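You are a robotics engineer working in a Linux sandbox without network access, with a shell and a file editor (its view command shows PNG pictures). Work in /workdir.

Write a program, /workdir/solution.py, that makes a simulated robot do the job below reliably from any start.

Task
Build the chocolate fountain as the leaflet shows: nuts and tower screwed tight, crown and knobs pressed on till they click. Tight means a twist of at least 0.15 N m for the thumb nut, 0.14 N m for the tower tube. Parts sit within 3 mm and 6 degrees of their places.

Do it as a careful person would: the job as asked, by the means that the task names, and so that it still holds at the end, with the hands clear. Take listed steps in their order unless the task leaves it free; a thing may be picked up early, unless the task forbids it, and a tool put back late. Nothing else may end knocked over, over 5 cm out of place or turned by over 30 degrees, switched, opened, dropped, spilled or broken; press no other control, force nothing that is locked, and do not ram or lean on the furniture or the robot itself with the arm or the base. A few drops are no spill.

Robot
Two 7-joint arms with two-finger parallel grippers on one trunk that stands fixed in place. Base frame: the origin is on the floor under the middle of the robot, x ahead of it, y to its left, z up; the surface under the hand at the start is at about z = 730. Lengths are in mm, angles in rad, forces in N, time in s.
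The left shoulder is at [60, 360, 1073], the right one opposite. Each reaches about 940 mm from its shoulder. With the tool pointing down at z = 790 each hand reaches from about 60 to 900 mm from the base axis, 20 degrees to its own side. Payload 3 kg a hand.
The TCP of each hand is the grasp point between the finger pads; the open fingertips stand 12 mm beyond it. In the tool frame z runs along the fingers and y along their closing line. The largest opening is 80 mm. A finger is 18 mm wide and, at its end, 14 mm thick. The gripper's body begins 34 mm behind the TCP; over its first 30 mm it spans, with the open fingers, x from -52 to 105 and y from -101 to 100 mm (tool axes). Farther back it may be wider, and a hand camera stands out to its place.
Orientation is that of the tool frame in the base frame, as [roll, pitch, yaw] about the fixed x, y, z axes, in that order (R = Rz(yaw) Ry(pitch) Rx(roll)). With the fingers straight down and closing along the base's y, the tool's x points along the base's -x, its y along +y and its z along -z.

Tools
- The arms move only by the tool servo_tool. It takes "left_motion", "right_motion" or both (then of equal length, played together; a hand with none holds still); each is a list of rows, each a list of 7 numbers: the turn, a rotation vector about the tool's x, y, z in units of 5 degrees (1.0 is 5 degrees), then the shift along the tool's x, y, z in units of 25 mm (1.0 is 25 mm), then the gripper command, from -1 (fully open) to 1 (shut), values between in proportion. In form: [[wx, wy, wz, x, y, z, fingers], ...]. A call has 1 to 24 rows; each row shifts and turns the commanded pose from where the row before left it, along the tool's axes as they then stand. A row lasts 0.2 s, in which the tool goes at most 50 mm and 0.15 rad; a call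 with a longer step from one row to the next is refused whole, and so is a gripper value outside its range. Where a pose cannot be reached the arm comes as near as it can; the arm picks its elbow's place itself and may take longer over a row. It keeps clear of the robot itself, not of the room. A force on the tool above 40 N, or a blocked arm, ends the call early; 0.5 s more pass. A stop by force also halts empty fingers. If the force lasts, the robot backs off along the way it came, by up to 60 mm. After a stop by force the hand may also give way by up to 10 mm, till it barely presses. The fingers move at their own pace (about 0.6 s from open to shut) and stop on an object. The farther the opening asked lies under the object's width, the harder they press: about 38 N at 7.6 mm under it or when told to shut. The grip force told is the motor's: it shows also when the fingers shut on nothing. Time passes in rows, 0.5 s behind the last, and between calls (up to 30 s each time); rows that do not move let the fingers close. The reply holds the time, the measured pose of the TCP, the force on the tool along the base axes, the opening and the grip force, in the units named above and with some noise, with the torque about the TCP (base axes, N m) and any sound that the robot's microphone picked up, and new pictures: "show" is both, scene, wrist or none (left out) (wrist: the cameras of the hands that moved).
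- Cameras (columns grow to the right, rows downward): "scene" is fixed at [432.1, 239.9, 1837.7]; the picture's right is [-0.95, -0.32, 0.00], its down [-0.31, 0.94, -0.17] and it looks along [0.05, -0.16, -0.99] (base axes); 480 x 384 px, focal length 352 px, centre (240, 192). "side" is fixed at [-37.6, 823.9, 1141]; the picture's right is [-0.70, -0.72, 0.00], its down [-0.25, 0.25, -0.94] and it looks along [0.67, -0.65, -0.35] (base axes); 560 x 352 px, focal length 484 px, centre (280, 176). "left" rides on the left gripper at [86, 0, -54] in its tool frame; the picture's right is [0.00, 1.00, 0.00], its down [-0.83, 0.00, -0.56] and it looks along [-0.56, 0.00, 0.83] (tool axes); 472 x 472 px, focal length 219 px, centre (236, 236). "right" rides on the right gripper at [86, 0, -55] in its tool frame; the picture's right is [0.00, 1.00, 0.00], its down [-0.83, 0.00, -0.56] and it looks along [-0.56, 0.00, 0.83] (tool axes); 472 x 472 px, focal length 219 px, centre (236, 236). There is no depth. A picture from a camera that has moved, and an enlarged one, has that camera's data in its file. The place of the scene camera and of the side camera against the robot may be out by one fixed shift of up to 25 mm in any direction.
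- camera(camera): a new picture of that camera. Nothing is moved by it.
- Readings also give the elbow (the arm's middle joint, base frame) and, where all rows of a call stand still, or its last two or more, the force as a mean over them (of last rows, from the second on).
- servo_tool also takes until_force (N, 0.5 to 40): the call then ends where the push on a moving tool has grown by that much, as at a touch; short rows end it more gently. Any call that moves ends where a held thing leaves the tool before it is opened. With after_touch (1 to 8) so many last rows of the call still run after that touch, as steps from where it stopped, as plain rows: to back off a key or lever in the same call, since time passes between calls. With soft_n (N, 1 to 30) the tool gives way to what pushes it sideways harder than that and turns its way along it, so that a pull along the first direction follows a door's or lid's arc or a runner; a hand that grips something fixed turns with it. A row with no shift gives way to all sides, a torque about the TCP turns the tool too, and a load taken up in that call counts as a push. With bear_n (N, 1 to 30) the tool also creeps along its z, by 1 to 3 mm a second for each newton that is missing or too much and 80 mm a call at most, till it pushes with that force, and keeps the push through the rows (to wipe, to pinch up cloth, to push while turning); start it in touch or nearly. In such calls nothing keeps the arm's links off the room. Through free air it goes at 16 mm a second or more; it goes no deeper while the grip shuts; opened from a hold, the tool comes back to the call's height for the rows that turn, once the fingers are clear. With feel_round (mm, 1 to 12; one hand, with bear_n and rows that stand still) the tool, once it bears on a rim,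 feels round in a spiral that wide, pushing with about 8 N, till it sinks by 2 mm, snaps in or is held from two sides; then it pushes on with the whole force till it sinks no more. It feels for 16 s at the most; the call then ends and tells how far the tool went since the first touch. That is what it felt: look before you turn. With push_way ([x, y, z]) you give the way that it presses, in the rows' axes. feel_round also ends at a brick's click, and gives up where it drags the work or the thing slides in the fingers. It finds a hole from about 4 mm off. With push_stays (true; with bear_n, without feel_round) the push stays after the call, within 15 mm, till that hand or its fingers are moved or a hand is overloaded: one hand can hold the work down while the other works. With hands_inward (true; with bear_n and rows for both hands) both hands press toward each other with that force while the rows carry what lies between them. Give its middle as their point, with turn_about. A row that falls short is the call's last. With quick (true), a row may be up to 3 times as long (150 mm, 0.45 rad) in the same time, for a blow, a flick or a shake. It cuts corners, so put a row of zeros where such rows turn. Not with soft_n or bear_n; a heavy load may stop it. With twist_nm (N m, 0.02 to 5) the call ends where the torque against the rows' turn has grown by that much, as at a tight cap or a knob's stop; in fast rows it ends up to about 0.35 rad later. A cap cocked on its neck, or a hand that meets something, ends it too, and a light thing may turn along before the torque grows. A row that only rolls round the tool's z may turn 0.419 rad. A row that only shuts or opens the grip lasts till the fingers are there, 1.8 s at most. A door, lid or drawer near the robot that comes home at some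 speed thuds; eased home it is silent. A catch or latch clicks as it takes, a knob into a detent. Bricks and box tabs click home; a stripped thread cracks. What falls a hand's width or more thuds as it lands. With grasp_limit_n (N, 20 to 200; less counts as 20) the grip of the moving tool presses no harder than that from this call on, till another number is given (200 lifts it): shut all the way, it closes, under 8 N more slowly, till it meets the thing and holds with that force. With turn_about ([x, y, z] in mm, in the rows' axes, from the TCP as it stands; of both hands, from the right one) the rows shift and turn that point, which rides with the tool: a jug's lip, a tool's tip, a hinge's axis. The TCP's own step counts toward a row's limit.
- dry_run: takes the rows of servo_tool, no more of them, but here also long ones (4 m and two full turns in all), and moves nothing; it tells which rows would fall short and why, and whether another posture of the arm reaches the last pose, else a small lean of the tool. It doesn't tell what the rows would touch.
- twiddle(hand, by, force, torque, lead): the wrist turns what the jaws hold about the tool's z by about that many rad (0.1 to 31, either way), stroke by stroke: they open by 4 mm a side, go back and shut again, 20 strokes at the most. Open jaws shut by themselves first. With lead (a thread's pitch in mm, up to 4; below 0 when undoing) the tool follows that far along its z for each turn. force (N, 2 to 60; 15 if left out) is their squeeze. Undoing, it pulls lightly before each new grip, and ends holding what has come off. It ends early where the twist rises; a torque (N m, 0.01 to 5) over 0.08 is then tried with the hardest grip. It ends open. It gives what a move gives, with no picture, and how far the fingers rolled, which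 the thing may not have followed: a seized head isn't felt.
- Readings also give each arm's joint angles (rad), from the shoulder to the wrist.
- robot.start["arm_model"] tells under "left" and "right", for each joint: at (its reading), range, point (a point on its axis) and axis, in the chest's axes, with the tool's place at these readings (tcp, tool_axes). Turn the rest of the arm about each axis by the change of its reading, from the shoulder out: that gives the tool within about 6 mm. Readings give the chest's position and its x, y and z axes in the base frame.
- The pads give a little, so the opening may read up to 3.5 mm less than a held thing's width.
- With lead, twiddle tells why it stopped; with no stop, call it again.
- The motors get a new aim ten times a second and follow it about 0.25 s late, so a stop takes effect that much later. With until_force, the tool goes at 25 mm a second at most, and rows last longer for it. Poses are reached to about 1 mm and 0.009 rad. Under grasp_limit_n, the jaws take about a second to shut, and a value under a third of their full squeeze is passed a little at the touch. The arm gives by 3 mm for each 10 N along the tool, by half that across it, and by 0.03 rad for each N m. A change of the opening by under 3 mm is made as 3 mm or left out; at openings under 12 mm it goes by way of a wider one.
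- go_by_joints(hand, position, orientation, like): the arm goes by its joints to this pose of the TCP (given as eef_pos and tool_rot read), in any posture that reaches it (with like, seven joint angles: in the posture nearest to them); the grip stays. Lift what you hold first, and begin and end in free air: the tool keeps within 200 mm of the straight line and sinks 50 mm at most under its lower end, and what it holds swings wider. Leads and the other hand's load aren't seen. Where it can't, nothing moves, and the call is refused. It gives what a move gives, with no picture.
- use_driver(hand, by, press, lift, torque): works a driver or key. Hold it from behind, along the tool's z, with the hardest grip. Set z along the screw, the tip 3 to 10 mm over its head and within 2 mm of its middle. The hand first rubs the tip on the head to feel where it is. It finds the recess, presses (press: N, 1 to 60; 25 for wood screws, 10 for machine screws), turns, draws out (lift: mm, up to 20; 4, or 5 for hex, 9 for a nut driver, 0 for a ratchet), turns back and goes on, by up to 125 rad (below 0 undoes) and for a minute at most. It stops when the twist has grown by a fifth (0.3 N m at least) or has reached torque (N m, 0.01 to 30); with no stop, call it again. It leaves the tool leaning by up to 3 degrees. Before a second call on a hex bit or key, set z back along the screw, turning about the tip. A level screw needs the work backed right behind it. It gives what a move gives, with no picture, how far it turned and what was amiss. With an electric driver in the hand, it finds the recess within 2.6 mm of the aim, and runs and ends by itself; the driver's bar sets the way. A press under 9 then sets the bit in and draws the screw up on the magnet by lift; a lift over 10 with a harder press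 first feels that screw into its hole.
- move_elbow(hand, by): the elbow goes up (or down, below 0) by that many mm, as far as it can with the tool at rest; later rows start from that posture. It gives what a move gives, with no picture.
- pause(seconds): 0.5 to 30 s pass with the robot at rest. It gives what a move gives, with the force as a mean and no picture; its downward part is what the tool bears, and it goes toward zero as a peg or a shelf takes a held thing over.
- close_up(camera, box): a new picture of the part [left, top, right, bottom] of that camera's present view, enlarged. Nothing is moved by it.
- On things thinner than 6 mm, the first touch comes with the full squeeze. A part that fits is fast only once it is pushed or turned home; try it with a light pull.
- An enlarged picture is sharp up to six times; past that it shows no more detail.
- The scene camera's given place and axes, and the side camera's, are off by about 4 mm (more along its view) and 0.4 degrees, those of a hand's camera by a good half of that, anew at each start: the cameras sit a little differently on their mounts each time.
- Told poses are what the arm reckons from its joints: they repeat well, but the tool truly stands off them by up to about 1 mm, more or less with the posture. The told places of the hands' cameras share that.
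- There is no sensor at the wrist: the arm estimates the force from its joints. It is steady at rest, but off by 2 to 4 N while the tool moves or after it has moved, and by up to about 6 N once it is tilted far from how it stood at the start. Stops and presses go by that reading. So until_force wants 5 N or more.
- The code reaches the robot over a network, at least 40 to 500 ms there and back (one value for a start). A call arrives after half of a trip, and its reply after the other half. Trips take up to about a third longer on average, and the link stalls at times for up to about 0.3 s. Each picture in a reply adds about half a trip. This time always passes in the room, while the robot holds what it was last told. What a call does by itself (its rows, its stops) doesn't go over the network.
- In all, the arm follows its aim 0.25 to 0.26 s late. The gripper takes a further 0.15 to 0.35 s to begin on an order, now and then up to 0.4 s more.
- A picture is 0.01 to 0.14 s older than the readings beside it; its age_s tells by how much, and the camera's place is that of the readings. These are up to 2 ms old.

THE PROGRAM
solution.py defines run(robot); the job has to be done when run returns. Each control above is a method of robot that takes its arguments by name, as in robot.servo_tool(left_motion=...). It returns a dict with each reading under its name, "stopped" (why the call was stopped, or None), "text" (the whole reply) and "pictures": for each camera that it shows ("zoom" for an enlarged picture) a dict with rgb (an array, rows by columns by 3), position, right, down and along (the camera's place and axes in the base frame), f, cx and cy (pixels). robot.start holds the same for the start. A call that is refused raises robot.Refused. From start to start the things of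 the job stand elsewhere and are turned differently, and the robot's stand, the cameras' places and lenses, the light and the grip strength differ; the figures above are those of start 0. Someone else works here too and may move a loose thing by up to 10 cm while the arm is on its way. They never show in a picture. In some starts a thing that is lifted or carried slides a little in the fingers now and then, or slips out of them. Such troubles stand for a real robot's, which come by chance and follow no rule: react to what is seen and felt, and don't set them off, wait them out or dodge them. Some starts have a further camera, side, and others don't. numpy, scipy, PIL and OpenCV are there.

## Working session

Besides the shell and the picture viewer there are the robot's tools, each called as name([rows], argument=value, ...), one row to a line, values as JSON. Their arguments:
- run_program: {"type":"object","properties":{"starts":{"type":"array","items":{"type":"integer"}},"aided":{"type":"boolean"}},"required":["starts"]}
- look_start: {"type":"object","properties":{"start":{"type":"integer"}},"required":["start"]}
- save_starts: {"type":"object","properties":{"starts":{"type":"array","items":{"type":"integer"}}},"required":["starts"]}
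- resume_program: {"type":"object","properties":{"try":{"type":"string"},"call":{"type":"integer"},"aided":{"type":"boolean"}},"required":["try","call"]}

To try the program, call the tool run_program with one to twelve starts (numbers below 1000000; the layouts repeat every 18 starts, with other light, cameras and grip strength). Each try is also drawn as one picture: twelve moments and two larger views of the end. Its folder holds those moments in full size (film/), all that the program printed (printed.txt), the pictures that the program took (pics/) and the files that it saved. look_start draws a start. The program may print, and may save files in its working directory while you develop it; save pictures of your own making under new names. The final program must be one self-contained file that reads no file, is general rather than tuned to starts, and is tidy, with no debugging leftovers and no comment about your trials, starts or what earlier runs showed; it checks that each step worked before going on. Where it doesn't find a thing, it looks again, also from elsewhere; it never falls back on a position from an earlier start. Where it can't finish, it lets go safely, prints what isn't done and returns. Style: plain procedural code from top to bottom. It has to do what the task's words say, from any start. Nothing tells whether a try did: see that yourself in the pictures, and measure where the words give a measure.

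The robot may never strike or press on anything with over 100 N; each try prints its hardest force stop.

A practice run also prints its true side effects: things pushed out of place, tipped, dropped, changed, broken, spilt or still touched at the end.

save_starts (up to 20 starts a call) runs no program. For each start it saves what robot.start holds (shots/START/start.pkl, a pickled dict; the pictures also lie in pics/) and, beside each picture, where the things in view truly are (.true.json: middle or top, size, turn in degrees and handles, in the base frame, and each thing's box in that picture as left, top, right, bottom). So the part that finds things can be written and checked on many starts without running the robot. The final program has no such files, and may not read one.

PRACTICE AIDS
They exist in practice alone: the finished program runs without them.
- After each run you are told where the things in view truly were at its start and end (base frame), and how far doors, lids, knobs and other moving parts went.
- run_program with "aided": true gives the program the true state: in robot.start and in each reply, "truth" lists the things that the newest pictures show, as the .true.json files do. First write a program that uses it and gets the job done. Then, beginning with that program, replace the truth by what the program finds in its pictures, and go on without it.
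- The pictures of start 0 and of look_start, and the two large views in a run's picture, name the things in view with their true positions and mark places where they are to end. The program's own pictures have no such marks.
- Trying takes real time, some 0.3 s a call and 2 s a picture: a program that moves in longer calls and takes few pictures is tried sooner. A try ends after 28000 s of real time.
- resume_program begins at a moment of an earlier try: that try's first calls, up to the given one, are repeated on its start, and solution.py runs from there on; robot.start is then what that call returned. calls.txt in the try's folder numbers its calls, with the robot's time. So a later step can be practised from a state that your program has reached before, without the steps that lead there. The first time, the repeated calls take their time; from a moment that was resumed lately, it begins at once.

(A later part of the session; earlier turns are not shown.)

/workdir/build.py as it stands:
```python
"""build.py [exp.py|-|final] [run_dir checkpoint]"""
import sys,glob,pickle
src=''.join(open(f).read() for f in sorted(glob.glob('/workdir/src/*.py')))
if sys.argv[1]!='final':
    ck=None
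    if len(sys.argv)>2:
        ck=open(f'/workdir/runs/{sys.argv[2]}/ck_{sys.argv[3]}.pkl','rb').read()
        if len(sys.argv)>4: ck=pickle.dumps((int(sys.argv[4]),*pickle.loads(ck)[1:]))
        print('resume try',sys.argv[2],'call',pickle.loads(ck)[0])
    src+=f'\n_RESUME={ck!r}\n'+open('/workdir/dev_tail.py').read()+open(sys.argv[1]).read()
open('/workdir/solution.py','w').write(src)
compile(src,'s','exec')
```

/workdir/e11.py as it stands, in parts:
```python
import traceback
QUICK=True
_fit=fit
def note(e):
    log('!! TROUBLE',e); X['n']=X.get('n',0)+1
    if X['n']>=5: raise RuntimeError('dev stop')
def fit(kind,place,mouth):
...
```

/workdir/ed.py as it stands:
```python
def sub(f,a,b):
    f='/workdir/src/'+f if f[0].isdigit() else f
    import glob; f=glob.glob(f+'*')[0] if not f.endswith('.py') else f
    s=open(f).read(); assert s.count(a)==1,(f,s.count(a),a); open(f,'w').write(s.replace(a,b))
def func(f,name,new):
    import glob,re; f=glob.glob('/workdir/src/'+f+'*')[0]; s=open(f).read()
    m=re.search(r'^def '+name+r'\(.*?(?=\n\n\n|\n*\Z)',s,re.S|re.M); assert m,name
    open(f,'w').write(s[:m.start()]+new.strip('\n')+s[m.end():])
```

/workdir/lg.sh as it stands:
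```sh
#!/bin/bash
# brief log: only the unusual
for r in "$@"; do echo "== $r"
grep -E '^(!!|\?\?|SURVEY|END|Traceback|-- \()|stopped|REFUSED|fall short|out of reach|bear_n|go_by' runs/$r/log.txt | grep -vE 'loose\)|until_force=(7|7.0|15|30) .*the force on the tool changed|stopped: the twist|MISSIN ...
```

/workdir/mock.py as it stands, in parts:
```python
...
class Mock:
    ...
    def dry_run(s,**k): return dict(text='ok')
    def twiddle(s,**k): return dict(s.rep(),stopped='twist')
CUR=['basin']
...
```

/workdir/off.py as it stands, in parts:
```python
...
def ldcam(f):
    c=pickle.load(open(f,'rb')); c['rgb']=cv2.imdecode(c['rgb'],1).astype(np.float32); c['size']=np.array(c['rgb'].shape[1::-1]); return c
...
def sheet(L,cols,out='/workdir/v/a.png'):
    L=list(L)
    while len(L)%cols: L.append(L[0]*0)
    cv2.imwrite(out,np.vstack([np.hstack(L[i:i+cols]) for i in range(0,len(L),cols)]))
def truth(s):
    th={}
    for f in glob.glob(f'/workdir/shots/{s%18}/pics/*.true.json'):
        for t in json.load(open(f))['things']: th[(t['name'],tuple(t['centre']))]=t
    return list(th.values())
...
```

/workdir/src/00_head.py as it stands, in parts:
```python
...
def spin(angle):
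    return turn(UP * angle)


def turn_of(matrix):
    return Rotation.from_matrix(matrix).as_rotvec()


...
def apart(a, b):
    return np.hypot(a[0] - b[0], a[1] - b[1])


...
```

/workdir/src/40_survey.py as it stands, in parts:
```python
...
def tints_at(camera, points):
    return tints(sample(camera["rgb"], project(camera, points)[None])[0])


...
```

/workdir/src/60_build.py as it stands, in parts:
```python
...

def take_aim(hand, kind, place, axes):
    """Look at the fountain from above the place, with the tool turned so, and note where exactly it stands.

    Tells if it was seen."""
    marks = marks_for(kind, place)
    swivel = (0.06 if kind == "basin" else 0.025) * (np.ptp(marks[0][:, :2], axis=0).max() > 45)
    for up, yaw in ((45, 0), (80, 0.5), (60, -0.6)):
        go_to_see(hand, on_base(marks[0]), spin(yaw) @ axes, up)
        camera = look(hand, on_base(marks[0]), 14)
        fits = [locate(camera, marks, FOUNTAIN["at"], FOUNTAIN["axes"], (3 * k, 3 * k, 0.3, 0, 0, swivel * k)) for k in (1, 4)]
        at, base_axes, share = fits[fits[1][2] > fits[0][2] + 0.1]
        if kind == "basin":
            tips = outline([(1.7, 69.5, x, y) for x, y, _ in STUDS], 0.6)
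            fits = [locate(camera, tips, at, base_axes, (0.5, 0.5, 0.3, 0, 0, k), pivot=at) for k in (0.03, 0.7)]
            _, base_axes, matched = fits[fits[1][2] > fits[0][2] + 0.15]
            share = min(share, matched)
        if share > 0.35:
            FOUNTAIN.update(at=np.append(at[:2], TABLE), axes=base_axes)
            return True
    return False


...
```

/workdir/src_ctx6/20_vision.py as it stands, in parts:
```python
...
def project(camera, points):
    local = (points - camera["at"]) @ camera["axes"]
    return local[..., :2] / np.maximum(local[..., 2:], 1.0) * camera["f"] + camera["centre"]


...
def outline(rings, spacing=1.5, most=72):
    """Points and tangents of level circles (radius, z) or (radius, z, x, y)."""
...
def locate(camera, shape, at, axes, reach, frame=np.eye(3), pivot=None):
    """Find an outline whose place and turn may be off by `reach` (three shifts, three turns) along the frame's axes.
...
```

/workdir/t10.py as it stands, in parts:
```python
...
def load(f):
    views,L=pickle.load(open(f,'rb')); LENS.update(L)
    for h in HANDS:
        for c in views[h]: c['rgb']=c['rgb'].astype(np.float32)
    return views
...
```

```bash
cd /workdir && cat > t33.py <<'E'
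exec(open('/workdir/off.py').read())
import sys,re,os
C=[]
for run in sorted(glob.glob('/workdir/runs/03[2-5]*')):
    if not os.path.exists(run+'/log.txt'): continue
    s=int(run.split('start')[1]); b=[t for t in truth(s) if t['name']=='fountain base'][0]
    L=open(run+'/log.txt').read().split('\n'); n=None; inb=False
    for l in L:
        if l.startswith('-- basin'): inb=True
        if l.startswith('-- seal'): break
        m=re.match(r'#(\d+) ',l)
        if m: n=int(m.group(1))
        m=re.match(r'\s+loc \[\s*([-\d.]+)\s+([-\d.]+)\s+(7[23]\d[.\d]*)',l)
        if inb and m and abs(float(m.group(3))-730)<0.5:
            c=ldcam(f'{run}/c{n+1:03d}.pkl'); at0=np.array([float(m.group(1)),float(m.group(2)),730])
            marks=outline([(6, 62), (1.5, 75)] + [(1.7, 69.5, x, y) for x, y, _ in STUDS], 0.6)
            at,A,sh=locate(c,marks,at0,spin(np.radians(b['yaw']+90)),(6,6,.3,0,0,.02)); C.append((c,at,A)); break
pickle.dump(C,open('/workdir/v/aim.pkl','wb'))
T=[]
for c,at,A in C[:8]:
    for st in list(STUDS)+[np.zeros(3)]:
        P=outline([(1.7,69.5,*st[:2])] if st.any() else [(6,62),(1.5,75)],.6)[0]@A.T+at
        q=project(c,P).mean(0).astype(int); im=np.pad(c['rgb'][...,::-1].astype(np.uint8),((50,50),(50,50),(0,0)))[q[1]+10:q[1]+90,q[0]+10:q[0]+90]
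        im=cv2.resize(im,(160,160),interpolation=cv2.INTER_CUBIC)
        for p in (project(c,P)-q+40)*2-.5: cv2.circle(im,(int(p[0]*8),int(p[1]*8)),4,(0,255,0),-1,cv2.LINE_AA,3)
        T.append(im)
sheet(T,8)
E
python3 t33.py
```

```text
(no output)
```

View /workdir/v/a.png

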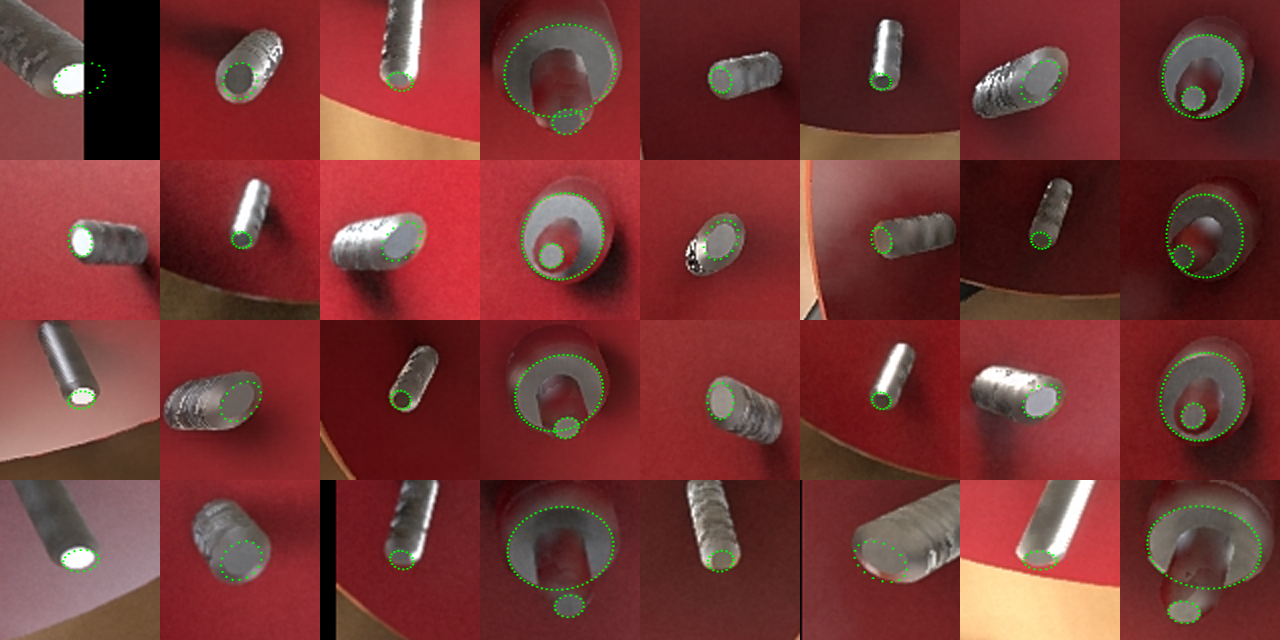

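```bash
cd /workdir && cat > p8.py <<'E'
from ed import *
sub('60','''            tips = outline([(1.7, 69.5, x, y) for x, y, _ in STUDS], 0.6)
            fits = [locate(camera, tips, at, base_axes, (0.5, 0.5, 0.3, 0, 0, k), pivot=at) for k in (0.03, 0.7)]
            _, base_axes, matched = fits[fits[1][2] > fits[0][2] + 0.15]
            share = min(share, matched)
''','''            at, base_axes, share = locate(camera, marks, at, onto_studs(camera, at, base_axes), (1, 1, 0.3, 0, 0, 0.03))
''')
sub('60','''def take_aim(''','''def onto_studs(camera, at, axes):
    """The base's axes, turned till its studs fall on what is grey on its red top."""
    shafts = np.array([stud + z * UP for stud in STUDS for z in (53, 57, 61)])
    yaws = np.arange(-0.9, 0.9, 0.01)
    reds = np.array([tints_at(camera, shafts @ (axes @ spin(yaw)).T + at)[:, 0].mean() for yaw in yaws])
    return axes @ spin(yaws[np.argmax(np.convolve(reds, [1] * 9 + [-2] * 9 + [1] * 9, "valid")) + 13])


def take_aim(''')
E
python3 p8.py && cat > t34.py <<'E'
exec(open('/workdir/off.py').read())
rng=np.random.default_rng(1)
for c,at0,A0 in pickle.load(open('/workdir/v/aim.pkl','rb')):
    out=[]
    marks=outline([(6, 62), (1.5, 75)] + [(1.7, 69.5, x, y) for x, y, _ in STUDS], 0.6)
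    for e in (0,0.1,-0.25,0.4,-0.55):
        A=A0@spin(e); P=at0+np.append(rng.uniform(-4,4,2),0)
        fits = [locate(c, marks, P, A, (3 * k, 3 * k, 0.3, 0, 0, 0.06 * k)) for k in (1, 4)]
        at, base_axes, share = fits[fits[1][2] > fits[0][2] + 0.1]
        B=onto_studs(c, at, base_axes)
        at, base_axes, share = locate(c, marks, at, B, (1, 1, 0.3, 0, 0, 0.03))
        out.append(f'{apart(at,at0):.1f}/{np.degrees(turn_of(B@A0.T)[2]):.1f}/{np.degrees(turn_of(base_axes@A0.T)[2]):.1f}/{share:.2f}')
    print(' '.join(out),flush=True)
E
python3 t34.py
```

```text
0.0/-0.8/-0.3/0.55 0.0/-0.9/-0.4/0.55 0.0/-0.7/-0.3/0.55 0.0/-1.1/-0.8/0.51 0.0/-1.1/-0.7/0.51
0.0/0.9/0.7/0.64 0.0/1.2/0.9/0.62 0.0/1.1/0.9/0.62 0.0/1.1/1.0/0.61 0.1/1.1/0.9/0.63
0.0/0.8/0.5/0.72 0.0/0.9/0.7/0.68 0.0/0.7/0.5/0.71 0.0/0.6/0.4/0.73 0.0/0.6/0.4/0.70
0.2/-0.3/-0.2/0.66 0.1/-0.1/0.2/0.67 0.1/-0.3/0.0/0.67 0.0/-0.0/0.2/0.67 0.1/0.0/0.2/0.71
0.0/1.4/1.0/0.57 0.0/1.5/1.0/0.57 0.1/1.7/1.1/0.56 0.1/1.7/1.1/0.57 0.0/1.7/1.1/0.56
0.0/0.3/0.1/0.70 0.1/0.2/0.2/0.67 0.1/0.8/0.3/0.66 0.0/0.6/0.3/0.67 0.1/0.6/0.3/0.68
0.0/0.2/0.1/0.57 0.0/0.3/0.2/0.55 0.1/0.5/0.5/0.55 0.0/0.0/0.1/0.57 0.0/-0.0/0.1/0.53
0.1/0.5/0.5/0.44 0.0/-0.6/-0.6/0.50 0.1/0.2/0.2/0.47 0.0/-0.0/-0.3/0.50 0.1/0.0/-0.3/0.47
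```

```bash
cd /workdir && cat > t34.py <<'E'
exec(open('/workdir/off.py').read())
rng=np.random.default_rng(1)
for s,(c,at0,A0) in zip((111,112,114,115,116,117,118,119),pickle.load(open('/workdir/v/aim.pkl','rb'))):
    out=[]; b=[t for t in truth(s) if t['name']=='fountain base'][0]; A0=spin(np.radians(b['yaw']+90))
    marks=outline([(6, 62), (1.5, 75)] + [(1.7, 69.5, x, y) for x, y, _ in STUDS], 0.6)
    for e in (0,0.1,-0.25,0.4):
        A=A0@spin(e); P=at0+np.append(rng.uniform(-4,4,2),0)
        fits = [locate(c, marks, P, A, (3 * k, 3 * k, 0.3, 0, 0, 0.06 * k)) for k in (1, 4)]
        at, base_axes, share = fits[fits[1][2] > fits[0][2] + 0.1]
        B=onto_studs(c, at, base_axes)
        at, base_axes, share = locate(c, marks, at, B, (2, 2, 0.3, 0, 0, 0.07))
        out.append(f'{apart(at,at0):.1f}/{np.degrees(turn_of(B@A0.T)[2]):.1f}/{np.degrees(turn_of(base_axes@A0.T)[2]):.1f}/{share:.2f}')
    print(b['yaw'],' '.join(out),flush=True)
E
python3 t34.py
```

```text
-90.0 0.0/-0.7/0.2/0.56 0.0/-0.6/0.2/0.57 0.1/-0.7/0.3/0.59 0.0/-1.1/-0.1/0.51
-86.0 0.0/1.0/0.2/0.67 0.0/1.1/0.6/0.65 0.0/1.1/0.3/0.66 0.0/1.1/0.3/0.67
-94.0 0.0/0.8/0.3/0.73 0.0/0.8/-0.2/0.74 0.0/0.3/-0.3/0.74 0.0/0.6/-0.1/0.72
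86.0 0.2/-0.1/0.0/0.64 0.1/-0.0/0.5/0.67 0.0/0.3/0.5/0.64 0.2/0.0/0.0/0.65
-92.0 0.1/1.4/0.6/0.60 0.0/1.4/0.8/0.61 0.1/1.4/0.7/0.57 0.0/1.7/0.9/0.59
-90.0 0.0/0.3/-0.1/0.71 0.0/0.3/-0.3/0.67 0.1/0.8/0.3/0.67 0.0/0.6/-0.2/0.67
-91.0 0.0/0.3/-0.7/0.56 0.0/0.4/0.2/0.53 0.0/0.1/-0.7/0.57 0.1/-0.0/-0.7/0.56
-90.0 0.0/-0.4/-0.6/0.50 0.1/-0.8/-0.7/0.50 0.0/0.5/-0.5/0.49 0.0/-0.0/-0.6/0.50
```

```bash
cd /workdir && python3 - <<'E'
from ed import *
sub('60','(1, 1, 0.3, 0, 0, 0.03))','(2, 2, 0.3, 0, 0, 0.07))')
sub('/workdir/e11.py','QUICK=True','QUICK=False')
sub('/workdir/e11.py',">=5: raise",">=7: raise")
E
grep -n "twiddle" mock.py; sed -i "s/stopped='twist'/stopped='twist',**{'fingers rolled':12.0}/" mock.py; grep -n "twiddle" mock.py | cut -c1-200; cat mk.sh; timeout 560 ./mk.sh 2>&1 | tail -20; python3 build.py e11.py
```

```text
31:    def twiddle(s,**k): return dict(s.rep(),stopped='twist')
31:    def twiddle(s,**k): return dict(s.rep(),stopped='twist',**{'fingers rolled':12.0})
#!/bin/bash
export OMP_NUM_THREADS=1; cd /workdir
(python3 mock.py $(for i in 0 1 2 3 4 5 6 7 8; do echo $i$1; done) > m1.txt 2>&1 &  python3 mock.py $(for i in 9 10 11 12 13 14 15 16 17; do echo $i$1; done) > m2.txt 2>&1; wait); cat m1.txt m2.txt
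    ~~~^^^^^^^^^^^^^^^^^^
  File "<string>", line 1610, in fit
  File "<string>", line 1495, in bring
  File "<string>", line 1468, in take_aim
  File "<string>", line 1452, in onto_studs
  File "<string>", line 831, in tints_at
KeyError: 'rgb'
Traceback (most recent call last):
  File "/workdir/mock.py", line 92, in <module>
    for a in sys.argv[1:]: go(*map(int,a.split('.')))
                           ~~^^^^^^^^^^^^^^^^^^^^^^^^
  File "/workdir/mock.py", line 77, in go
    fit(kind,place,mouth)
    ~~~^^^^^^^^^^^^^^^^^^
  File "<string>", line 1610, in fit
  File "<string>", line 1495, in bring
  File "<string>", line 1468, in take_aim
  File "<string>", line 1452, in onto_studs
  File "<string>", line 831, in tints_at
KeyError: 'rgb'
```

```bash
cd /workdir && sed -i 's/^def go(/def onto_studs(c,a,x): return x\ndef go(/' mock.py && (nohup ./mk.sh > v/mk.txt 2>&1 &) ; sleep 1; echo started
```

```text
started
```

run_program(starts=[129,130,136,120,121,122,123,125])

```text
start 129: the program ran to its end; ended at 1434 s after 430 calls; force stops 0; side effects: none; picture: runs/039_start129/film.png
truly, at the start (base frame, mm): fountain base middle [535.0, -1.0, 767.0], turned -90.0 degrees; fountain basin middle [446.0, 194.0, 746.0], turned 83.0 degrees; shaft seal middle [697.0, 19.0, 734.0], turned -86.0 degrees; tower foot middle [642.0, 169.0, 741.0], turned 154.0 degrees; auger middle [630.0, -225.0, 814.0], turned -114.0 degrees; large tier middle [707.0, 336.0, 743.0], turned 148.0 degrees; spacer sleeve middle [367.0, 400.0, 737.0], turned -144.0 degrees; medium tier middle [621.0, -337.0, 742.0], turned 4.0 degrees; spacer sleeve middle [561.0, 381.0, 737.0], turned 148.0 degrees; small tier middle [478.0, -379.0, 741.0], turned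 69.0 degrees; thumb nut middle [369.0, -322.0, 745.0], turned -170.0 degrees; thumb nut middle [515.0, -180.0, 745.0], turned -111.0 degrees; thumb nut middle [356.0, -75.0, 745.0], turned -32.0 degrees; tower tube middle [377.0, -2.0, 750.0], turned 180.0 degrees; crown middle [489.0, -270.0, 745.0], turned 98.0 degrees; heat knob middle [414.0, -202.0, 739.0], turned 65.0 degrees
truly, at the end (base frame, mm): fountain base middle [533.0, -1.0, 767.0], turned -91.0 degrees; fountain basin middle [565.0, 0.0, 796.0], turned 28.0 degrees; shaft seal middle [564.0, -1.0, 787.0], turned -114.0 degrees; tower foot middle [560.0, -11.0, 794.0], turned 149.0 degrees; auger middle [565.0, -3.0, 863.0], turned -83.0 degrees; large tier middle [566.0, -1.0, 835.0], turned 119.0 degrees; spacer sleeve middle [565.0, -2.0, 855.0], turned -143.0 degrees; medium tier middle [566.0, -1.0, 864.0], turned 35.0 degrees; spacer sleeve middle [565.0, -1.0, 883.0], turned 119.0 degrees; small tier middle [566.0, -2.0, 893.0], turned 100.0 degrees; thumb nut middle [542.0, -39.0, 802.0], turned 83.0 degrees; thumb nut middle [543.0, 37.0, 802.0], turned -65.0 degrees; thumb nut middle [608.0, -2.0, 802.0], turned -109.0 degrees; tower tube middle [565.0, -1.0, 854.0], turned -75.0 degrees; crown middle [565.0, -1.0, 922.0], turned 99.0 degrees; heat knob middle [451.0, 33.0, 763.0], turned 22.0 degrees
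The fountain is built.

start 130: the program ran to its end; ended at 1292 s after 403 calls; force stops 0; side effects: none; picture: runs/039_start130/film.png
truly, at the start (base frame, mm): fountain base middle [489.0, 153.0, 767.0], turned -86.0 degrees; fountain basin middle [387.0, 391.0, 746.0], turned -74.0 degrees; shaft seal middle [456.0, 18.0, 734.0], turned -121.0 degrees; tower foot middle [605.0, 360.0, 741.0], turned -82.0 degrees; auger middle [576.0, -91.0, 814.0], turned -90.0 degrees; large tier middle [593.0, 505.0, 743.0], turned 109.0 degrees; spacer sleeve middle [297.0, 547.0, 737.0], turned -123.0 degrees; medium tier middle [567.0, -241.0, 742.0], turned -99.0 degrees; spacer sleeve middle [402.0, 546.0, 737.0], turned 82.0 degrees; small tier middle [334.0, -239.0, 741.0], turned 59.0 degrees; thumb nut middle [636.0, 102.0, 745.0], turned 9.0 degrees; thumb nut middle [454.0, -43.0, 745.0], turned -74.0 degrees; thumb nut middle [326.0, 125.0, 745.0], turned -173.0 degrees; tower tube middle [515.0, -104.0, 750.0], turned 160.0 degrees; crown middle [450.0, -235.0, 745.0], turned -151.0 degrees; heat knob middle [322.0, -53.0, 739.0], turned 101.0 degrees
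truly, at the end (base frame, mm): fountain base middle [486.0, 157.0, 767.0], turned -90.0 degrees; fountain basin middle [517.0, 159.0, 796.0], turned -90.0 degrees; shaft seal middle [517.0, 158.0, 787.0], turned -120.0 degrees; tower foot middle [528.0, 158.0, 794.0], turned -90.0 degrees; auger middle [516.0, 157.0, 863.0], turned -85.0 degrees; large tier middle [516.0, 158.0, 835.0], turned 99.0 degrees; spacer sleeve middle [518.0, 158.0, 883.0], turned -134.0 degrees; medium tier middle [517.0, 158.0, 864.0], turned -95.0 degrees; spacer sleeve middle [516.0, 158.0, 855.0], turned 72.0 degrees; small tier middle [517.0, 158.0, 893.0], turned 63.0 degrees; thumb nut middle [495.0, 119.0, 802.0], turned -168.0 degrees; thumb nut middle [561.0, 157.0, 802.0], turned -151.0 degrees; thumb nut middle [495.0, 195.0, 802.0], turned 110.0 degrees; tower tube middle [517.0, 158.0, 854.0], turned -104.0 degrees; crown middle [517.0, 158.0, 922.0], turned -147.0 degrees; heat knob middle [403.0, 189.0, 763.0], turned 151.0 degrees
The fountain is built.

start 136: the program ran to its end; ended at 1405 s after 431 calls; force stops 0; side effects: none; picture: runs/039_start136/film.png
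truly, at the start (base frame, mm): fountain base middle [501.0, -13.0, 767.0], turned -91.0 degrees; fountain basin middle [401.0, 225.0, 746.0], turned 0.0 degrees; shaft seal middle [670.0, -111.0, 734.0], turned 33.0 degrees; tower foot middle [588.0, 169.0, 741.0], turned -17.0 degrees; auger middle [685.0, -271.0, 814.0], turned -79.0 degrees; large tier middle [567.0, 365.0, 743.0], turned -91.0 degrees; spacer sleeve middle [422.0, 414.0, 737.0], turned -13.0 degrees; medium tier middle [525.0, -359.0, 742.0], turned 10.0 degrees; spacer sleeve middle [678.0, 323.0, 737.0], turned -9.0 degrees; small tier middle [392.0, -282.0, 741.0], turned -28.0 degrees; thumb nut middle [414.0, -136.0, 745.0], turned -79.0 degrees; thumb nut middle [361.0, -171.0, 745.0], turned 151.0 degrees; thumb nut middle [328.0, 1.0, 745.0], turned 13.0 degrees; tower tube middle [710.0, 17.0, 750.0], turned 113.0 degrees; crown middle [535.0, -249.0, 745.0], turned -133.0 degrees; heat knob middle [378.0, 105.0, 739.0], turned 10.0 degrees
truly, at the end (base frame, mm): fountain base middle [498.0, -13.0, 767.0], turned -93.0 degrees; fountain basin middle [529.0, -13.0, 796.0], turned -93.0 degrees; shaft seal middle [529.0, -14.0, 787.0], turned 72.0 degrees; tower foot middle [524.0, -4.0, 794.0], turned 27.0 degrees; auger middle [529.0, -13.0, 863.0], turned -59.0 degrees; large tier middle [528.0, -13.0, 835.0], turned -126.0 degrees; spacer sleeve middle [529.0, -14.0, 855.0], turned -14.0 degrees; medium tier middle [529.0, -14.0, 864.0], turned 40.0 degrees; spacer sleeve middle [530.0, -14.0, 883.0], turned -40.0 degrees; small tier middle [529.0, -14.0, 893.0], turned 1.0 degrees; thumb nut middle [509.0, 24.0, 802.0], turned -26.0 degrees; thumb nut middle [505.0, -52.0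, 802.0], turned 127.0 degrees; thumb nut middle [573.0, -17.0, 802.0], turned 23.0 degrees; tower tube middle [529.0, -14.0, 854.0], turned -67.0 degrees; crown middle [529.0, -14.0, 922.0], turned -134.0 degrees; heat knob middle [417.0, 23.0, 763.0], turned 24.0 degrees
The fountain is built.

start 120: the program ran to its end; ended at 1398 s after 427 calls; force stops 0; side effects: none; picture: runs/039_start120/film.png
truly, at the start (base frame, mm): fountain base middle [512.0, 25.0, 767.0], turned -84.0 degrees; fountain basin middle [414.0, 268.0, 746.0], turned -177.0 degrees; shaft seal middle [673.0, 127.0, 734.0], turned -41.0 degrees; tower foot middle [584.0, 242.0, 741.0], turned -126.0 degrees; auger middle [630.0, -204.0, 814.0], turned -84.0 degrees; large tier middle [586.0, 419.0, 743.0], turned -90.0 degrees; spacer sleeve middle [374.0, 420.0, 737.0], turned -143.0 degrees; medium tier middle [538.0, -337.0, 742.0], turned -1.0 degrees; spacer sleeve middle [474.0, 431.0, 737.0], turned 31.0 degrees; small tier middle [341.0, -327.0, 741.0], turned -9.0 degrees; thumb nut middle [421.0, -254.0, 745.0], turned 132.0 degrees; thumb nut middle [333.0, -24.0, 745.0], turned -91.0 degrees; thumb nut middle [730.0, -219.0, 745.0], turned -35.0 degrees; tower tube middle [681.0, -94.0, 750.0], turned -10.0 degrees; crown middle [406.0, -131.0, 745.0], turned -70.0 degrees; heat knob middle [352.0, 22.0, 739.0], turned -82.0 degrees
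truly, at the end (base frame, mm): fountain base middle [510.0, 25.0, 767.0], turned -84.0 degrees; fountain basin middle [541.0, 30.0, 796.0], turned 155.0 degrees; shaft seal middle [541.0, 29.0, 787.0], turned -38.0 degrees; tower foot middle [552.0, 30.0, 794.0], turned -84.0 degrees; auger middle [541.0, 30.0, 863.0], turned -80.0 degrees; large tier middle [542.0, 29.0, 835.0], turned -117.0 degrees; spacer sleeve middle [542.0, 28.0, 855.0], turned -142.0 degrees; medium tier middle [542.0, 29.0, 864.0], turned 21.0 degrees; spacer sleeve middle [541.0, 29.0, 883.0], turned 7.0 degrees; small tier middle [542.0, 29.0, 893.0], turned -17.0 degrees; thumb nut middle [515.0, 64.0, 802.0], turned 147.0 degrees; thumb nut middle [585.0, 33.0, 802.0], turned -56.0 degrees; thumb nut middle [523.0, -12.0, 802.0], turned -62.0 degrees; tower tube middle [541.0, 29.0, 854.0], turned 55.0 degrees; crown middle [541.0, 29.0, 922.0], turned -63.0 degrees; heat knob middle [424.0, 48.0, 763.0], turned -135.0 degrees
the thumb nut did not get tight
The fountain is built.

start 121: the program ran to its end; ended at 1614 s after 444 calls; force stops 0; side effects: none; picture: runs/039_start121/film.png
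truly, at the start (base frame, mm): fountain base middle [628.0, 94.0, 767.0], turned -89.0 degrees; fountain basin middle [481.0, 290.0, 746.0], turned -86.0 degrees; shaft seal middle [727.0, 363.0, 734.0], turned -36.0 degrees; tower foot middle [724.0, 276.0, 741.0], turned -91.0 degrees; auger middle [661.0, -129.0, 814.0], turned -100.0 degrees; large tier middle [633.0, 475.0, 743.0], turned -88.0 degrees; spacer sleeve middle [397.0, 441.0, 737.0], turned 117.0 degrees; medium tier middle [676.0, -278.0, 742.0], turned 26.0 degrees; spacer sleeve middle [503.0, 464.0, 737.0], turned 143.0 degrees; small tier middle [526.0, -258.0, 741.0], turned 13.0 degrees; thumb nut middle [515.0, -151.0, 745.0], turned 123.0 degrees; thumb nut middle [751.0, -142.0, 745.0], turned 122.0 degrees; thumb nut middle [407.0, -275.0, 745.0], turned -34.0 degrees; tower tube middle [604.0, -134.0, 750.0], turned -162.0 degrees; crown middle [435.0, -100.0, 745.0], turned 95.0 degrees; heat knob middle [499.0, -73.0, 739.0], turned -60.0 degrees
truly, at the end (base frame, mm): fountain base middle [625.0, 92.0, 767.0], turned -90.0 degrees; fountain basin middle [656.0, 91.0, 796.0], turned -90.0 degrees; shaft seal middle [656.0, 91.0, 787.0], turned -32.0 degrees; tower foot middle [668.0, 91.0, 794.0], turned -90.0 degrees; auger middle [657.0, 93.0, 863.0], turned -94.0 degrees; large tier middle [656.0, 91.0, 835.0], turned -101.0 degrees; spacer sleeve middle [656.0, 91.0, 855.0], turned 104.0 degrees; medium tier middle [657.0, 92.0, 864.0], turned 27.0 degrees; spacer sleeve middle [656.0, 92.0, 883.0], turned 129.0 degrees; small tier middle [656.0, 91.0, 893.0], turned 45.0 degrees; thumb nut middle [700.0, 92.0, 802.0], turned -172.0 degrees; thumb nut middle [634.0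, 54.0, 802.0], turned 102.0 degrees; thumb nut middle [634.0, 130.0, 802.0], turned -1.0 degrees; tower tube middle [656.0, 91.0, 854.0], turned 106.0 degrees; crown middle [656.0, 91.0, 922.0], turned 97.0 degrees; heat knob middle [542.0, 124.0, 763.0], turned -104.0 degrees
the left camera could not be measured
The fountain is built.

start 122: the program ran to its end; ended at 1283 s after 427 calls; force stops 0; side effects: none; picture: runs/039_start122/film.png
truly, at the start (base frame, mm): fountain base middle [606.0, 12.0, 767.0], turned -86.0 degrees; fountain basin middle [546.0, 209.0, 746.0], turned -90.0 degrees; shaft seal middle [814.0, -19.0, 734.0], turned 38.0 degrees; tower foot middle [718.0, 218.0, 741.0], turned 36.0 degrees; auger middle [691.0, -242.0, 814.0], turned -99.0 degrees; large tier middle [722.0, 380.0, 743.0], turned -93.0 degrees; spacer sleeve middle [422.0, 166.0, 737.0], turned 91.0 degrees; medium tier middle [753.0, -343.0, 742.0], turned -91.0 degrees; spacer sleeve middle [504.0, 372.0, 737.0], turned -35.0 degrees; small tier middle [622.0, -365.0, 741.0], turned -33.0 degrees; thumb nut middle [456.0, 89.0, 745.0], turned 74.0 degrees; thumb nut middle [615.0, -264.0, 745.0], turned 71.0 degrees; thumb nut middle [796.0, -187.0, 745.0], turned -69.0 degrees; tower tube middle [420.0, -181.0, 750.0], turned -141.0 degrees; crown middle [415.0, -74.0, 745.0], turned 42.0 degrees; heat knob middle [472.0, -277.0, 739.0], turned -121.0 degrees
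truly, at the end (base frame, mm): fountain base middle [606.0, 12.0, 767.0], turned -87.0 degrees; fountain basin middle [637.0, 15.0, 796.0], turned -87.0 degrees; shaft seal middle [636.0, 14.0, 787.0], turned 5.0 degrees; tower foot middle [630.0, 24.0, 794.0], turned 34.0 degrees; auger middle [635.0, 13.0, 863.0], turned -75.0 degrees; large tier middle [636.0, 14.0, 835.0], turned -118.0 degrees; spacer sleeve middle [637.0, 14.0, 855.0], turned 81.0 degrees; medium tier middle [637.0, 15.0, 864.0], turned -86.0 degrees; spacer sleeve middle [636.0, 14.0, 883.0], turned -70.0 degrees; small tier middle [636.0, 14.0, 893.0], turned -13.0 degrees; thumb nut middle [680.0, 16.0, 802.0], turned 60.0 degrees; thumb nut middle [612.0, 51.0, 802.0], turned 116.0 degrees; thumb nut middle [617.0, -26.0, 802.0], turned -120.0 degrees; tower tube middle [636.0, 14.0, 854.0], turned 116.0 degrees; crown middle [636.0, 14.0, 922.0], turned 47.0 degrees; heat knob middle [521.0, 39.0, 763.0], turned -162.0 degrees
the medium tier could not be lifted
The fountain is built.

start 123: the program ran to its end; ended at 1403 s after 440 calls; force stops 1, the hardest at 40 N; side effects: none; picture: runs/039_start123/film.png
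truly, at the start (base frame, mm): fountain base middle [566.0, -35.0, 767.0], turned -88.0 degrees; fountain basin middle [510.0, 160.0, 746.0], turned -92.0 degrees; shaft seal middle [378.0, 215.0, 734.0], turned -140.0 degrees; tower foot middle [695.0, 147.0, 741.0], turned -6.0 degrees; auger middle [615.0, -266.0, 814.0], turned -74.0 degrees; large tier middle [827.0, 309.0, 743.0], turned -119.0 degrees; spacer sleeve middle [657.0, 332.0, 737.0], turned -159.0 degrees; medium tier middle [596.0, -421.0, 742.0], turned -90.0 degrees; spacer sleeve middle [480.0, 347.0, 737.0], turned -33.0 degrees; small tier middle [465.0, -393.0, 741.0], turned 18.0 degrees; thumb nut middle [487.0, -180.0, 745.0], turned 102.0 degrees; thumb nut middle [399.0, -76.0, 745.0], turned -120.0 degrees; thumb nut middle [692.0, -375.0, 745.0], turned -73.0 degrees; tower tube middle [545.0, -234.0, 750.0], turned 175.0 degrees; crown middle [724.0, -288.0, 745.0], turned -176.0 degrees; heat knob middle [381.0, -223.0, 739.0], turned 19.0 degrees
truly, at the end (base frame, mm): fountain base middle [565.0, -32.0, 767.0], turned -92.0 degrees; fountain basin middle [596.0, -34.0, 796.0], turned -91.0 degrees; shaft seal middle [595.0, -33.0, 787.0], turned -153.0 degrees; tower foot middle [607.0, -34.0, 794.0], turned -91.0 degrees; auger middle [596.0, -34.0, 863.0], turned -55.0 degrees; large tier middle [596.0, -34.0, 835.0], turned -146.0 degrees; spacer sleeve middle [596.0, -33.0, 883.0], turned 174.0 degrees; medium tier middle [596.0, -34.0, 864.0], turned -73.0 degrees; spacer sleeve middle [596.0, -33.0, 855.0], turned -46.0 degrees; small tier middle [596.0, -34.0, 893.0], turned 35.0 degrees; thumb nut middle [575.0, 6.0, 802.0], turned 132.0 degrees; thumb nut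 middle [640.0, -34.0, 802.0], turned -120.0 degrees; thumb nut middle [572.0, -70.0, 802.0], turned -124.0 degrees; tower tube middle [596.0, -33.0, 854.0], turned -80.0 degrees; crown middle [596.0, -33.0, 922.0], turned -174.0 degrees; heat knob middle [483.0, 3.0, 763.0], turned -24.0 degrees
the right hand did not get where it was sent
The fountain is built.

start 125: the program ran to its end; ended at 1457 s after 430 calls; force stops 0; side effects: none; picture: runs/039_start125/film.png
truly, at the start (base frame, mm): fountain base middle [689.0, 94.0, 767.0], turned -106.0 degrees; fountain basin middle [546.0, 309.0, 746.0], turned -90.0 degrees; shaft seal middle [526.0, 129.0, 734.0], turned 27.0 degrees; tower foot middle [755.0, 300.0, 741.0], turned 146.0 degrees; auger middle [729.0, -147.0, 814.0], turned -89.0 degrees; large tier middle [768.0, 452.0, 743.0], turned -84.0 degrees; spacer sleeve middle [453.0, 474.0, 737.0], turned -168.0 degrees; medium tier middle [589.0, -273.0, 742.0], turned -175.0 degrees; spacer sleeve middle [589.0, 481.0, 737.0], turned -105.0 degrees; small tier middle [462.0, -247.0, 741.0], turned 146.0 degrees; thumb nut middle [475.0, 58.0, 745.0], turned 73.0 degrees; thumb nut middle [641.0, -67.0, 745.0], turned -38.0 degrees; thumb nut middle [461.0, -37.0, 745.0], turned -74.0 degrees; tower tube middle [568.0, -22.0, 750.0], turned 8.0 degrees; crown middle [537.0, -81.0, 745.0], turned -22.0 degrees; heat knob middle [547.0, -153.0, 739.0], turned 9.0 degrees
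truly, at the end (base frame, mm): fountain base middle [688.0, 94.0, 767.0], turned -107.0 degrees; fountain basin middle [717.0, 84.0, 796.0], turned -106.0 degrees; shaft seal middle [718.0, 84.0, 787.0], turned 25.0 degrees; tower foot middle [710.0, 77.0, 794.0], turned 134.0 degrees; auger middle [718.0, 85.0, 863.0], turned -90.0 degrees; large tier middle [718.0, 85.0, 835.0], turned -100.0 degrees; spacer sleeve middle [719.0, 84.0, 855.0], turned -177.0 degrees; medium tier middle [718.0, 85.0, 864.0], turned -7.0 degrees; spacer sleeve middle [719.0, 85.0, 883.0], turned -121.0 degrees; small tier middle [719.0, 85.0, 893.0], turned 145.0 degrees; thumb nut middle [708.0, 128.0, 802.0], turned 42.0 degrees; thumb nut middle [686.0, 55.0, 802.0], turned -61.0 degrees; thumb nut middle [760.0, 72.0, 802.0], turned -46.0 degrees; tower tube middle [718.0, 84.0, 854.0], turned 58.0 degrees; crown middle [718.0, 84.0, 922.0], turned -25.0 degrees; heat knob middle [618.0, 148.0, 763.0], turned 26.0 degrees
the right camera could not be measured
The fountain is built.
```

```bash
cd /workdir; cat v/mk.txt | cut -c1-160 | tail -20; ./lg.sh 039_start{129,130,136,120,121,122,123,125} | cut -c1-170
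```

```text
0 11s see(tube* +100 0.0) | medium tier:r l0.30 r16 | white knob:l l0.30 r9
1 11s early red knob:r l0.30 r4 | early move red knob | foot:l l0.30 r9 | move foot | see(foot* +140 0.0) | thumb nut:r l0.30 r13 | thumb nut:r l0.00 r5 | tube:
2 13s tube:r l0.35 r22 | move tube | see(tube* +100 0.0)
3 19s early move seal | tube:r l0.18 r4 | see(tube* +100 0.0) | sleeve:l l0.30 r40
4 63s thumb nut:l l0.30 r5 | see(tube* +100 0.0) | sleeve:l l0.30 r40
5 153s early tube:r l0.05 r-1 | early move tube | see(tube* +100 0.0)
6 32s see(tube* +100 0.0)
7 44s thumb nut:l l0.30 r18 | see(tube* +100 0.0) | red knob:r l0.30 r40 | white knob:r l0.30 r40
8 95s early move white knob | move tube | see(tube* +100 0.0)
9 10s thumb nut:l l0.30 r15 | move tube | see(tube* +100 0.0) | see(large tier* +80 0.0)
10 13s early tube:r l0.26 r8 | early move tube | see(tube* +100 0.0)
11 18s early tube:l l0.33 r7 | early move tube | see(tube* +100 0.0)
12 18s tube:l l0.05 r2 | see(tube* +100 0.0)
13 142s move tube | see(tube* +100 0.0)
14 88s seal:r l0.30 r8 | see(tube* +100 0.0) | white knob:r l0.30 r14
15 20s tube:r l0.33 r7 | move tube | see(tube* +100 0.0)
16 59s early seal:r l0.30 r9 | early move seal | tube:r l0.33 r15 | see(tube* +100 0.0) | see(large tier* +80 0.0) | medium tier:r l0.78 r24 | move medium tier
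17 75s tube:l l0.33 r14 | see(tube* +100 0.0) | auger:r l0.31 r40 | medium tier:r l0.30 r23
== 039_start129
-- (set down seal )
-- (set down tube )
#232 go_by position=[460.0, np.float64(-440.0), 1120.0] orientation=[3.141592653589793, 0.0, 3.141592653589793] like=[-0.2, -0.5, 0.0, 2.4, 0.0, 1.2, -0.2] t1088 [ 460.3 
?? HOLD moved auger [-2.29 0.71 -1.21] 0.1
?? SEAT auger [ 0.61 -1.26 -2.14] calls 1
#419 servo right=3 bear_n=8 feel_round=3 push_way=[-0.003999989333341867, -0.0004073431401745796, 0.9999919170457825] t1414 [450.1 -31. 774. ] F[ 0.4 -0.3 -0.3] o23.8 g34
END 16 1433.8
== 039_start130
?? HOLD moved basin [ 2.54 0.26 -0.5 ] 0.5
?? HOLD moved basin [-3.74 -0.11 0.68] 6.2
#60 servo right=1 t115 [454.8 17.4 743.5] F[ 0.1 -0.3 1.6] o23.0 g3.5 j[0.6 0.6 0.1] stopped in row 1 (right hand): the held thing left the tool; the commanded pose is no
?? HOLD moved auger [-0.56 1.51 -1.93] 0.9
#394 servo right=3 bear_n=8 feel_round=3 push_way=[0.0019999986666669337, -0.0065925926485167425, 0.9999762685821622] t1276 [402.9 124.1 773. ] F[-1.1 0.6 2. ] o23.4 g37.
END 16 1291.7
== 039_start136
-- (set down seal )
-- (set down tube )
?? HOLD moved auger [-0.53 -0.6 -2.93] 0.5
?? HOLD moved auger [-0.25 0.38 2.36] 0.5
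#297 go_by position=[460.0, np.float64(-440.0), 1120.0] orientation=[3.141592653589793, 0.0, 3.141592653589793] like=[-0.2, -0.5, 0.0, 2.4, 0.0, 1.2, -0.2] t1214 [ 459.9 
END 16 1405.3
== 039_start120
?? HOLD moved basin [-2.99 -0.13 -1.82] 1.0
#118 twiddle: 3.386 | strokes: 4 | stopped: the grip shut on nothing
#119 twiddle: 0.0 | strokes: 0 | stopped: the jaws are shut, and hold nothing
#120 twiddle: 0.0 | strokes: 0 | stopped: the jaws are shut, and hold nothing
#121 twiddle: 0.0 | strokes: 0 | stopped: the jaws are shut, and hold nothing
#122 twiddle: 0.0 | strokes: 0 | stopped: the jaws are shut, and hold nothing
#123 twiddle: 0.0 | strokes: 0 | stopped: the jaws are shut, and hold nothing
#124 twiddle: 0.0 | strokes: 0 | stopped: the jaws are shut, and hold nothing
!! TROUBLE the thumb nut did not get tight
-- (again thumb nut [585.97 34. 787. ] )
?? SEAT thumb nut [-0.02 -0.14 -0.21] calls 2
-- (again found True [] )
?? HOLD moved auger [-3.25 -1.28 -1.61] 0.9
#246 go_by position=[460.0, np.float64(440.0), 1120.0] orientation=[3.141592653589793, 0.0, 3.141592653589793] like=[-0.2, -0.5, 0.0, 2.4, 0.0, 1.2, -0.2] t1126 [ 460.5 4
?? HOLD moved large tier [0.93 0.16 2.98] 0.2
#391 servo right=3 bear_n=8 feel_round=3 push_way=[-3.3881317890172014e-21, 0.0004073463989414261, 0.9999999170344521] t1342 [424.2 48.7 773.7] F[ 0. -0.5 1.8] o23.9 g26.
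#417 servo right=3 bear_n=8 feel_round=3 push_way=[-0.011999712002073592, -0.0055922217714186855, 0.9999123631436538] t1382 [430.8 -14.5 774. ] F[ 0.3 -0.7 0.3] o23.6 g25
END 16 1398.0
== 039_start121
!! TROUBLE the left camera could not be measured
-- (set down tube )
?? HOLD moved auger [-3.46 0.92 -1.54] 0.8
#263 go_by position=[460.0, np.float64(440.0), 1120.0] orientation=[3.141592653589793, 0.0, 3.141592653589793] like=[-0.2, -0.5, 0.0, 2.4, 0.0, 1.2, -0.2] t1341 [ 460.2 4
#434 servo left=3 bear_n=8 feel_round=3 push_way=[-0.009999833334166664, -0.006592276206179238, 0.9999282700412617] t1597 [542.5 60. 773.4] F[ 1. 0.9 -2.2] o23.7 g40.8 j[
END 16 1613.7
== 039_start122
#59 servo right=1 t113 [813.6 -18.2 745.5] F[0.5 0.1 2.6] o22.9 g4.1 j[0.3 1.4 0.3] stopped in row 1 (right hand): the held thing left the tool; the commanded pose is now
?? HOLD moved seal [-1.3 -0.36 -2.25] 1.2
?? HOLD moved auger [-2.91 -0.1 -0.99] 0.5
?? SEAT auger [-0.07 -0.56 -2.36] calls 1
#228 go_by position=[460.0, np.float64(440.0), 1120.0] orientation=[3.141592653589793, 0.0, 3.141592653589793] like=[-0.2, -0.5, 0.0, 2.4, 0.0, 1.2, -0.2] t988 [ 460.6 44
#278 servo right=3 t1058 [ 753.4 -343. 795.8] F[ 0.2 0.2 -0.5] o32.2 g0.0 j[ 0.2 0.8 -0.2] stopped in row 3 (right hand): the held thing left the tool; the commanded pose
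!! TROUBLE the medium tier could not be lifted
-- (again medium tier [ 753.47 -343.02 768.62] )
-- (again found False [] )
?? HOLD moved sleeve [-0.38 0.06 3.67] 0.2
#392 servo right=3 bear_n=8 feel_round=3 push_way=[0.0019999986666669337, 0.00759256545414004, 0.9999691760025196] t1236 [520.7 39.7 773.3] F[-0.3 0.1 -0.4] o23.8 g38.9 j
END 16 1283.3
== 039_start123
#42 servo right=8 t95 [429.8 137.7 801.3] F[-1.5 0.3 -0.7] o0.0 g28.0 j[0.7 0.6 0.3] stopped in row 1 (right hand): the held thing left the tool; the commanded pose is no
!! TROUBLE the right hand did not get where it was sent
-- (again basin [510.73 160.23 776.86] )
-- (again found False [] )
?? HOLD moved basin [ 5.97 0.74 -1. ] 1.1
#94 servo left=1 t200 [595.2 -34.6 794.7] F[0.3 0.5 0.7] o36.3 g0.2 j[ 1.1 0.8 -0.6] stops so far: 1, the hardest at 40 N | stopped in row 1 (left hand): the force on the
-- (set down tube )
#242 go_by position=[460.0, np.float64(-440.0), 1120.0] orientation=[3.141592653589793, 0.0, 3.141592653589793] like=[-0.2, -0.5, 0.0, 2.4, 0.0, 1.2, -0.2] t1079 [ 459.9 
?? HOLD moved auger [-0.36 1.04 -2.42] 1.1
END 16 1403.3
== 039_start125
!! TROUBLE the right camera could not be measured
?? HOLD moved auger [ 0.07 0.92 -3.02] 2.1
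#245 servo right=3 bear_n=8 feel_round=3 push_way=[0.33065733169583433, 0.003390562703595029, 0.9437447923460793] t1135 [718.9 82.2 933.6] F[0.9 0.2 1.9] o12.2 g23.0 j[0.
#252 go_by position=[460.0, np.float64(440.0), 1120.0] orientation=[3.141592653589793, 0.0, 3.141592653589793] like=[-0.2, -0.5, 0.0, 2.4, 0.0, 1.2, -0.2] t1150 [ 460.1 4
?? HOLD moved red knob [ 0.58 -0.46 5.42] 1.2
END 16 1456.5
```

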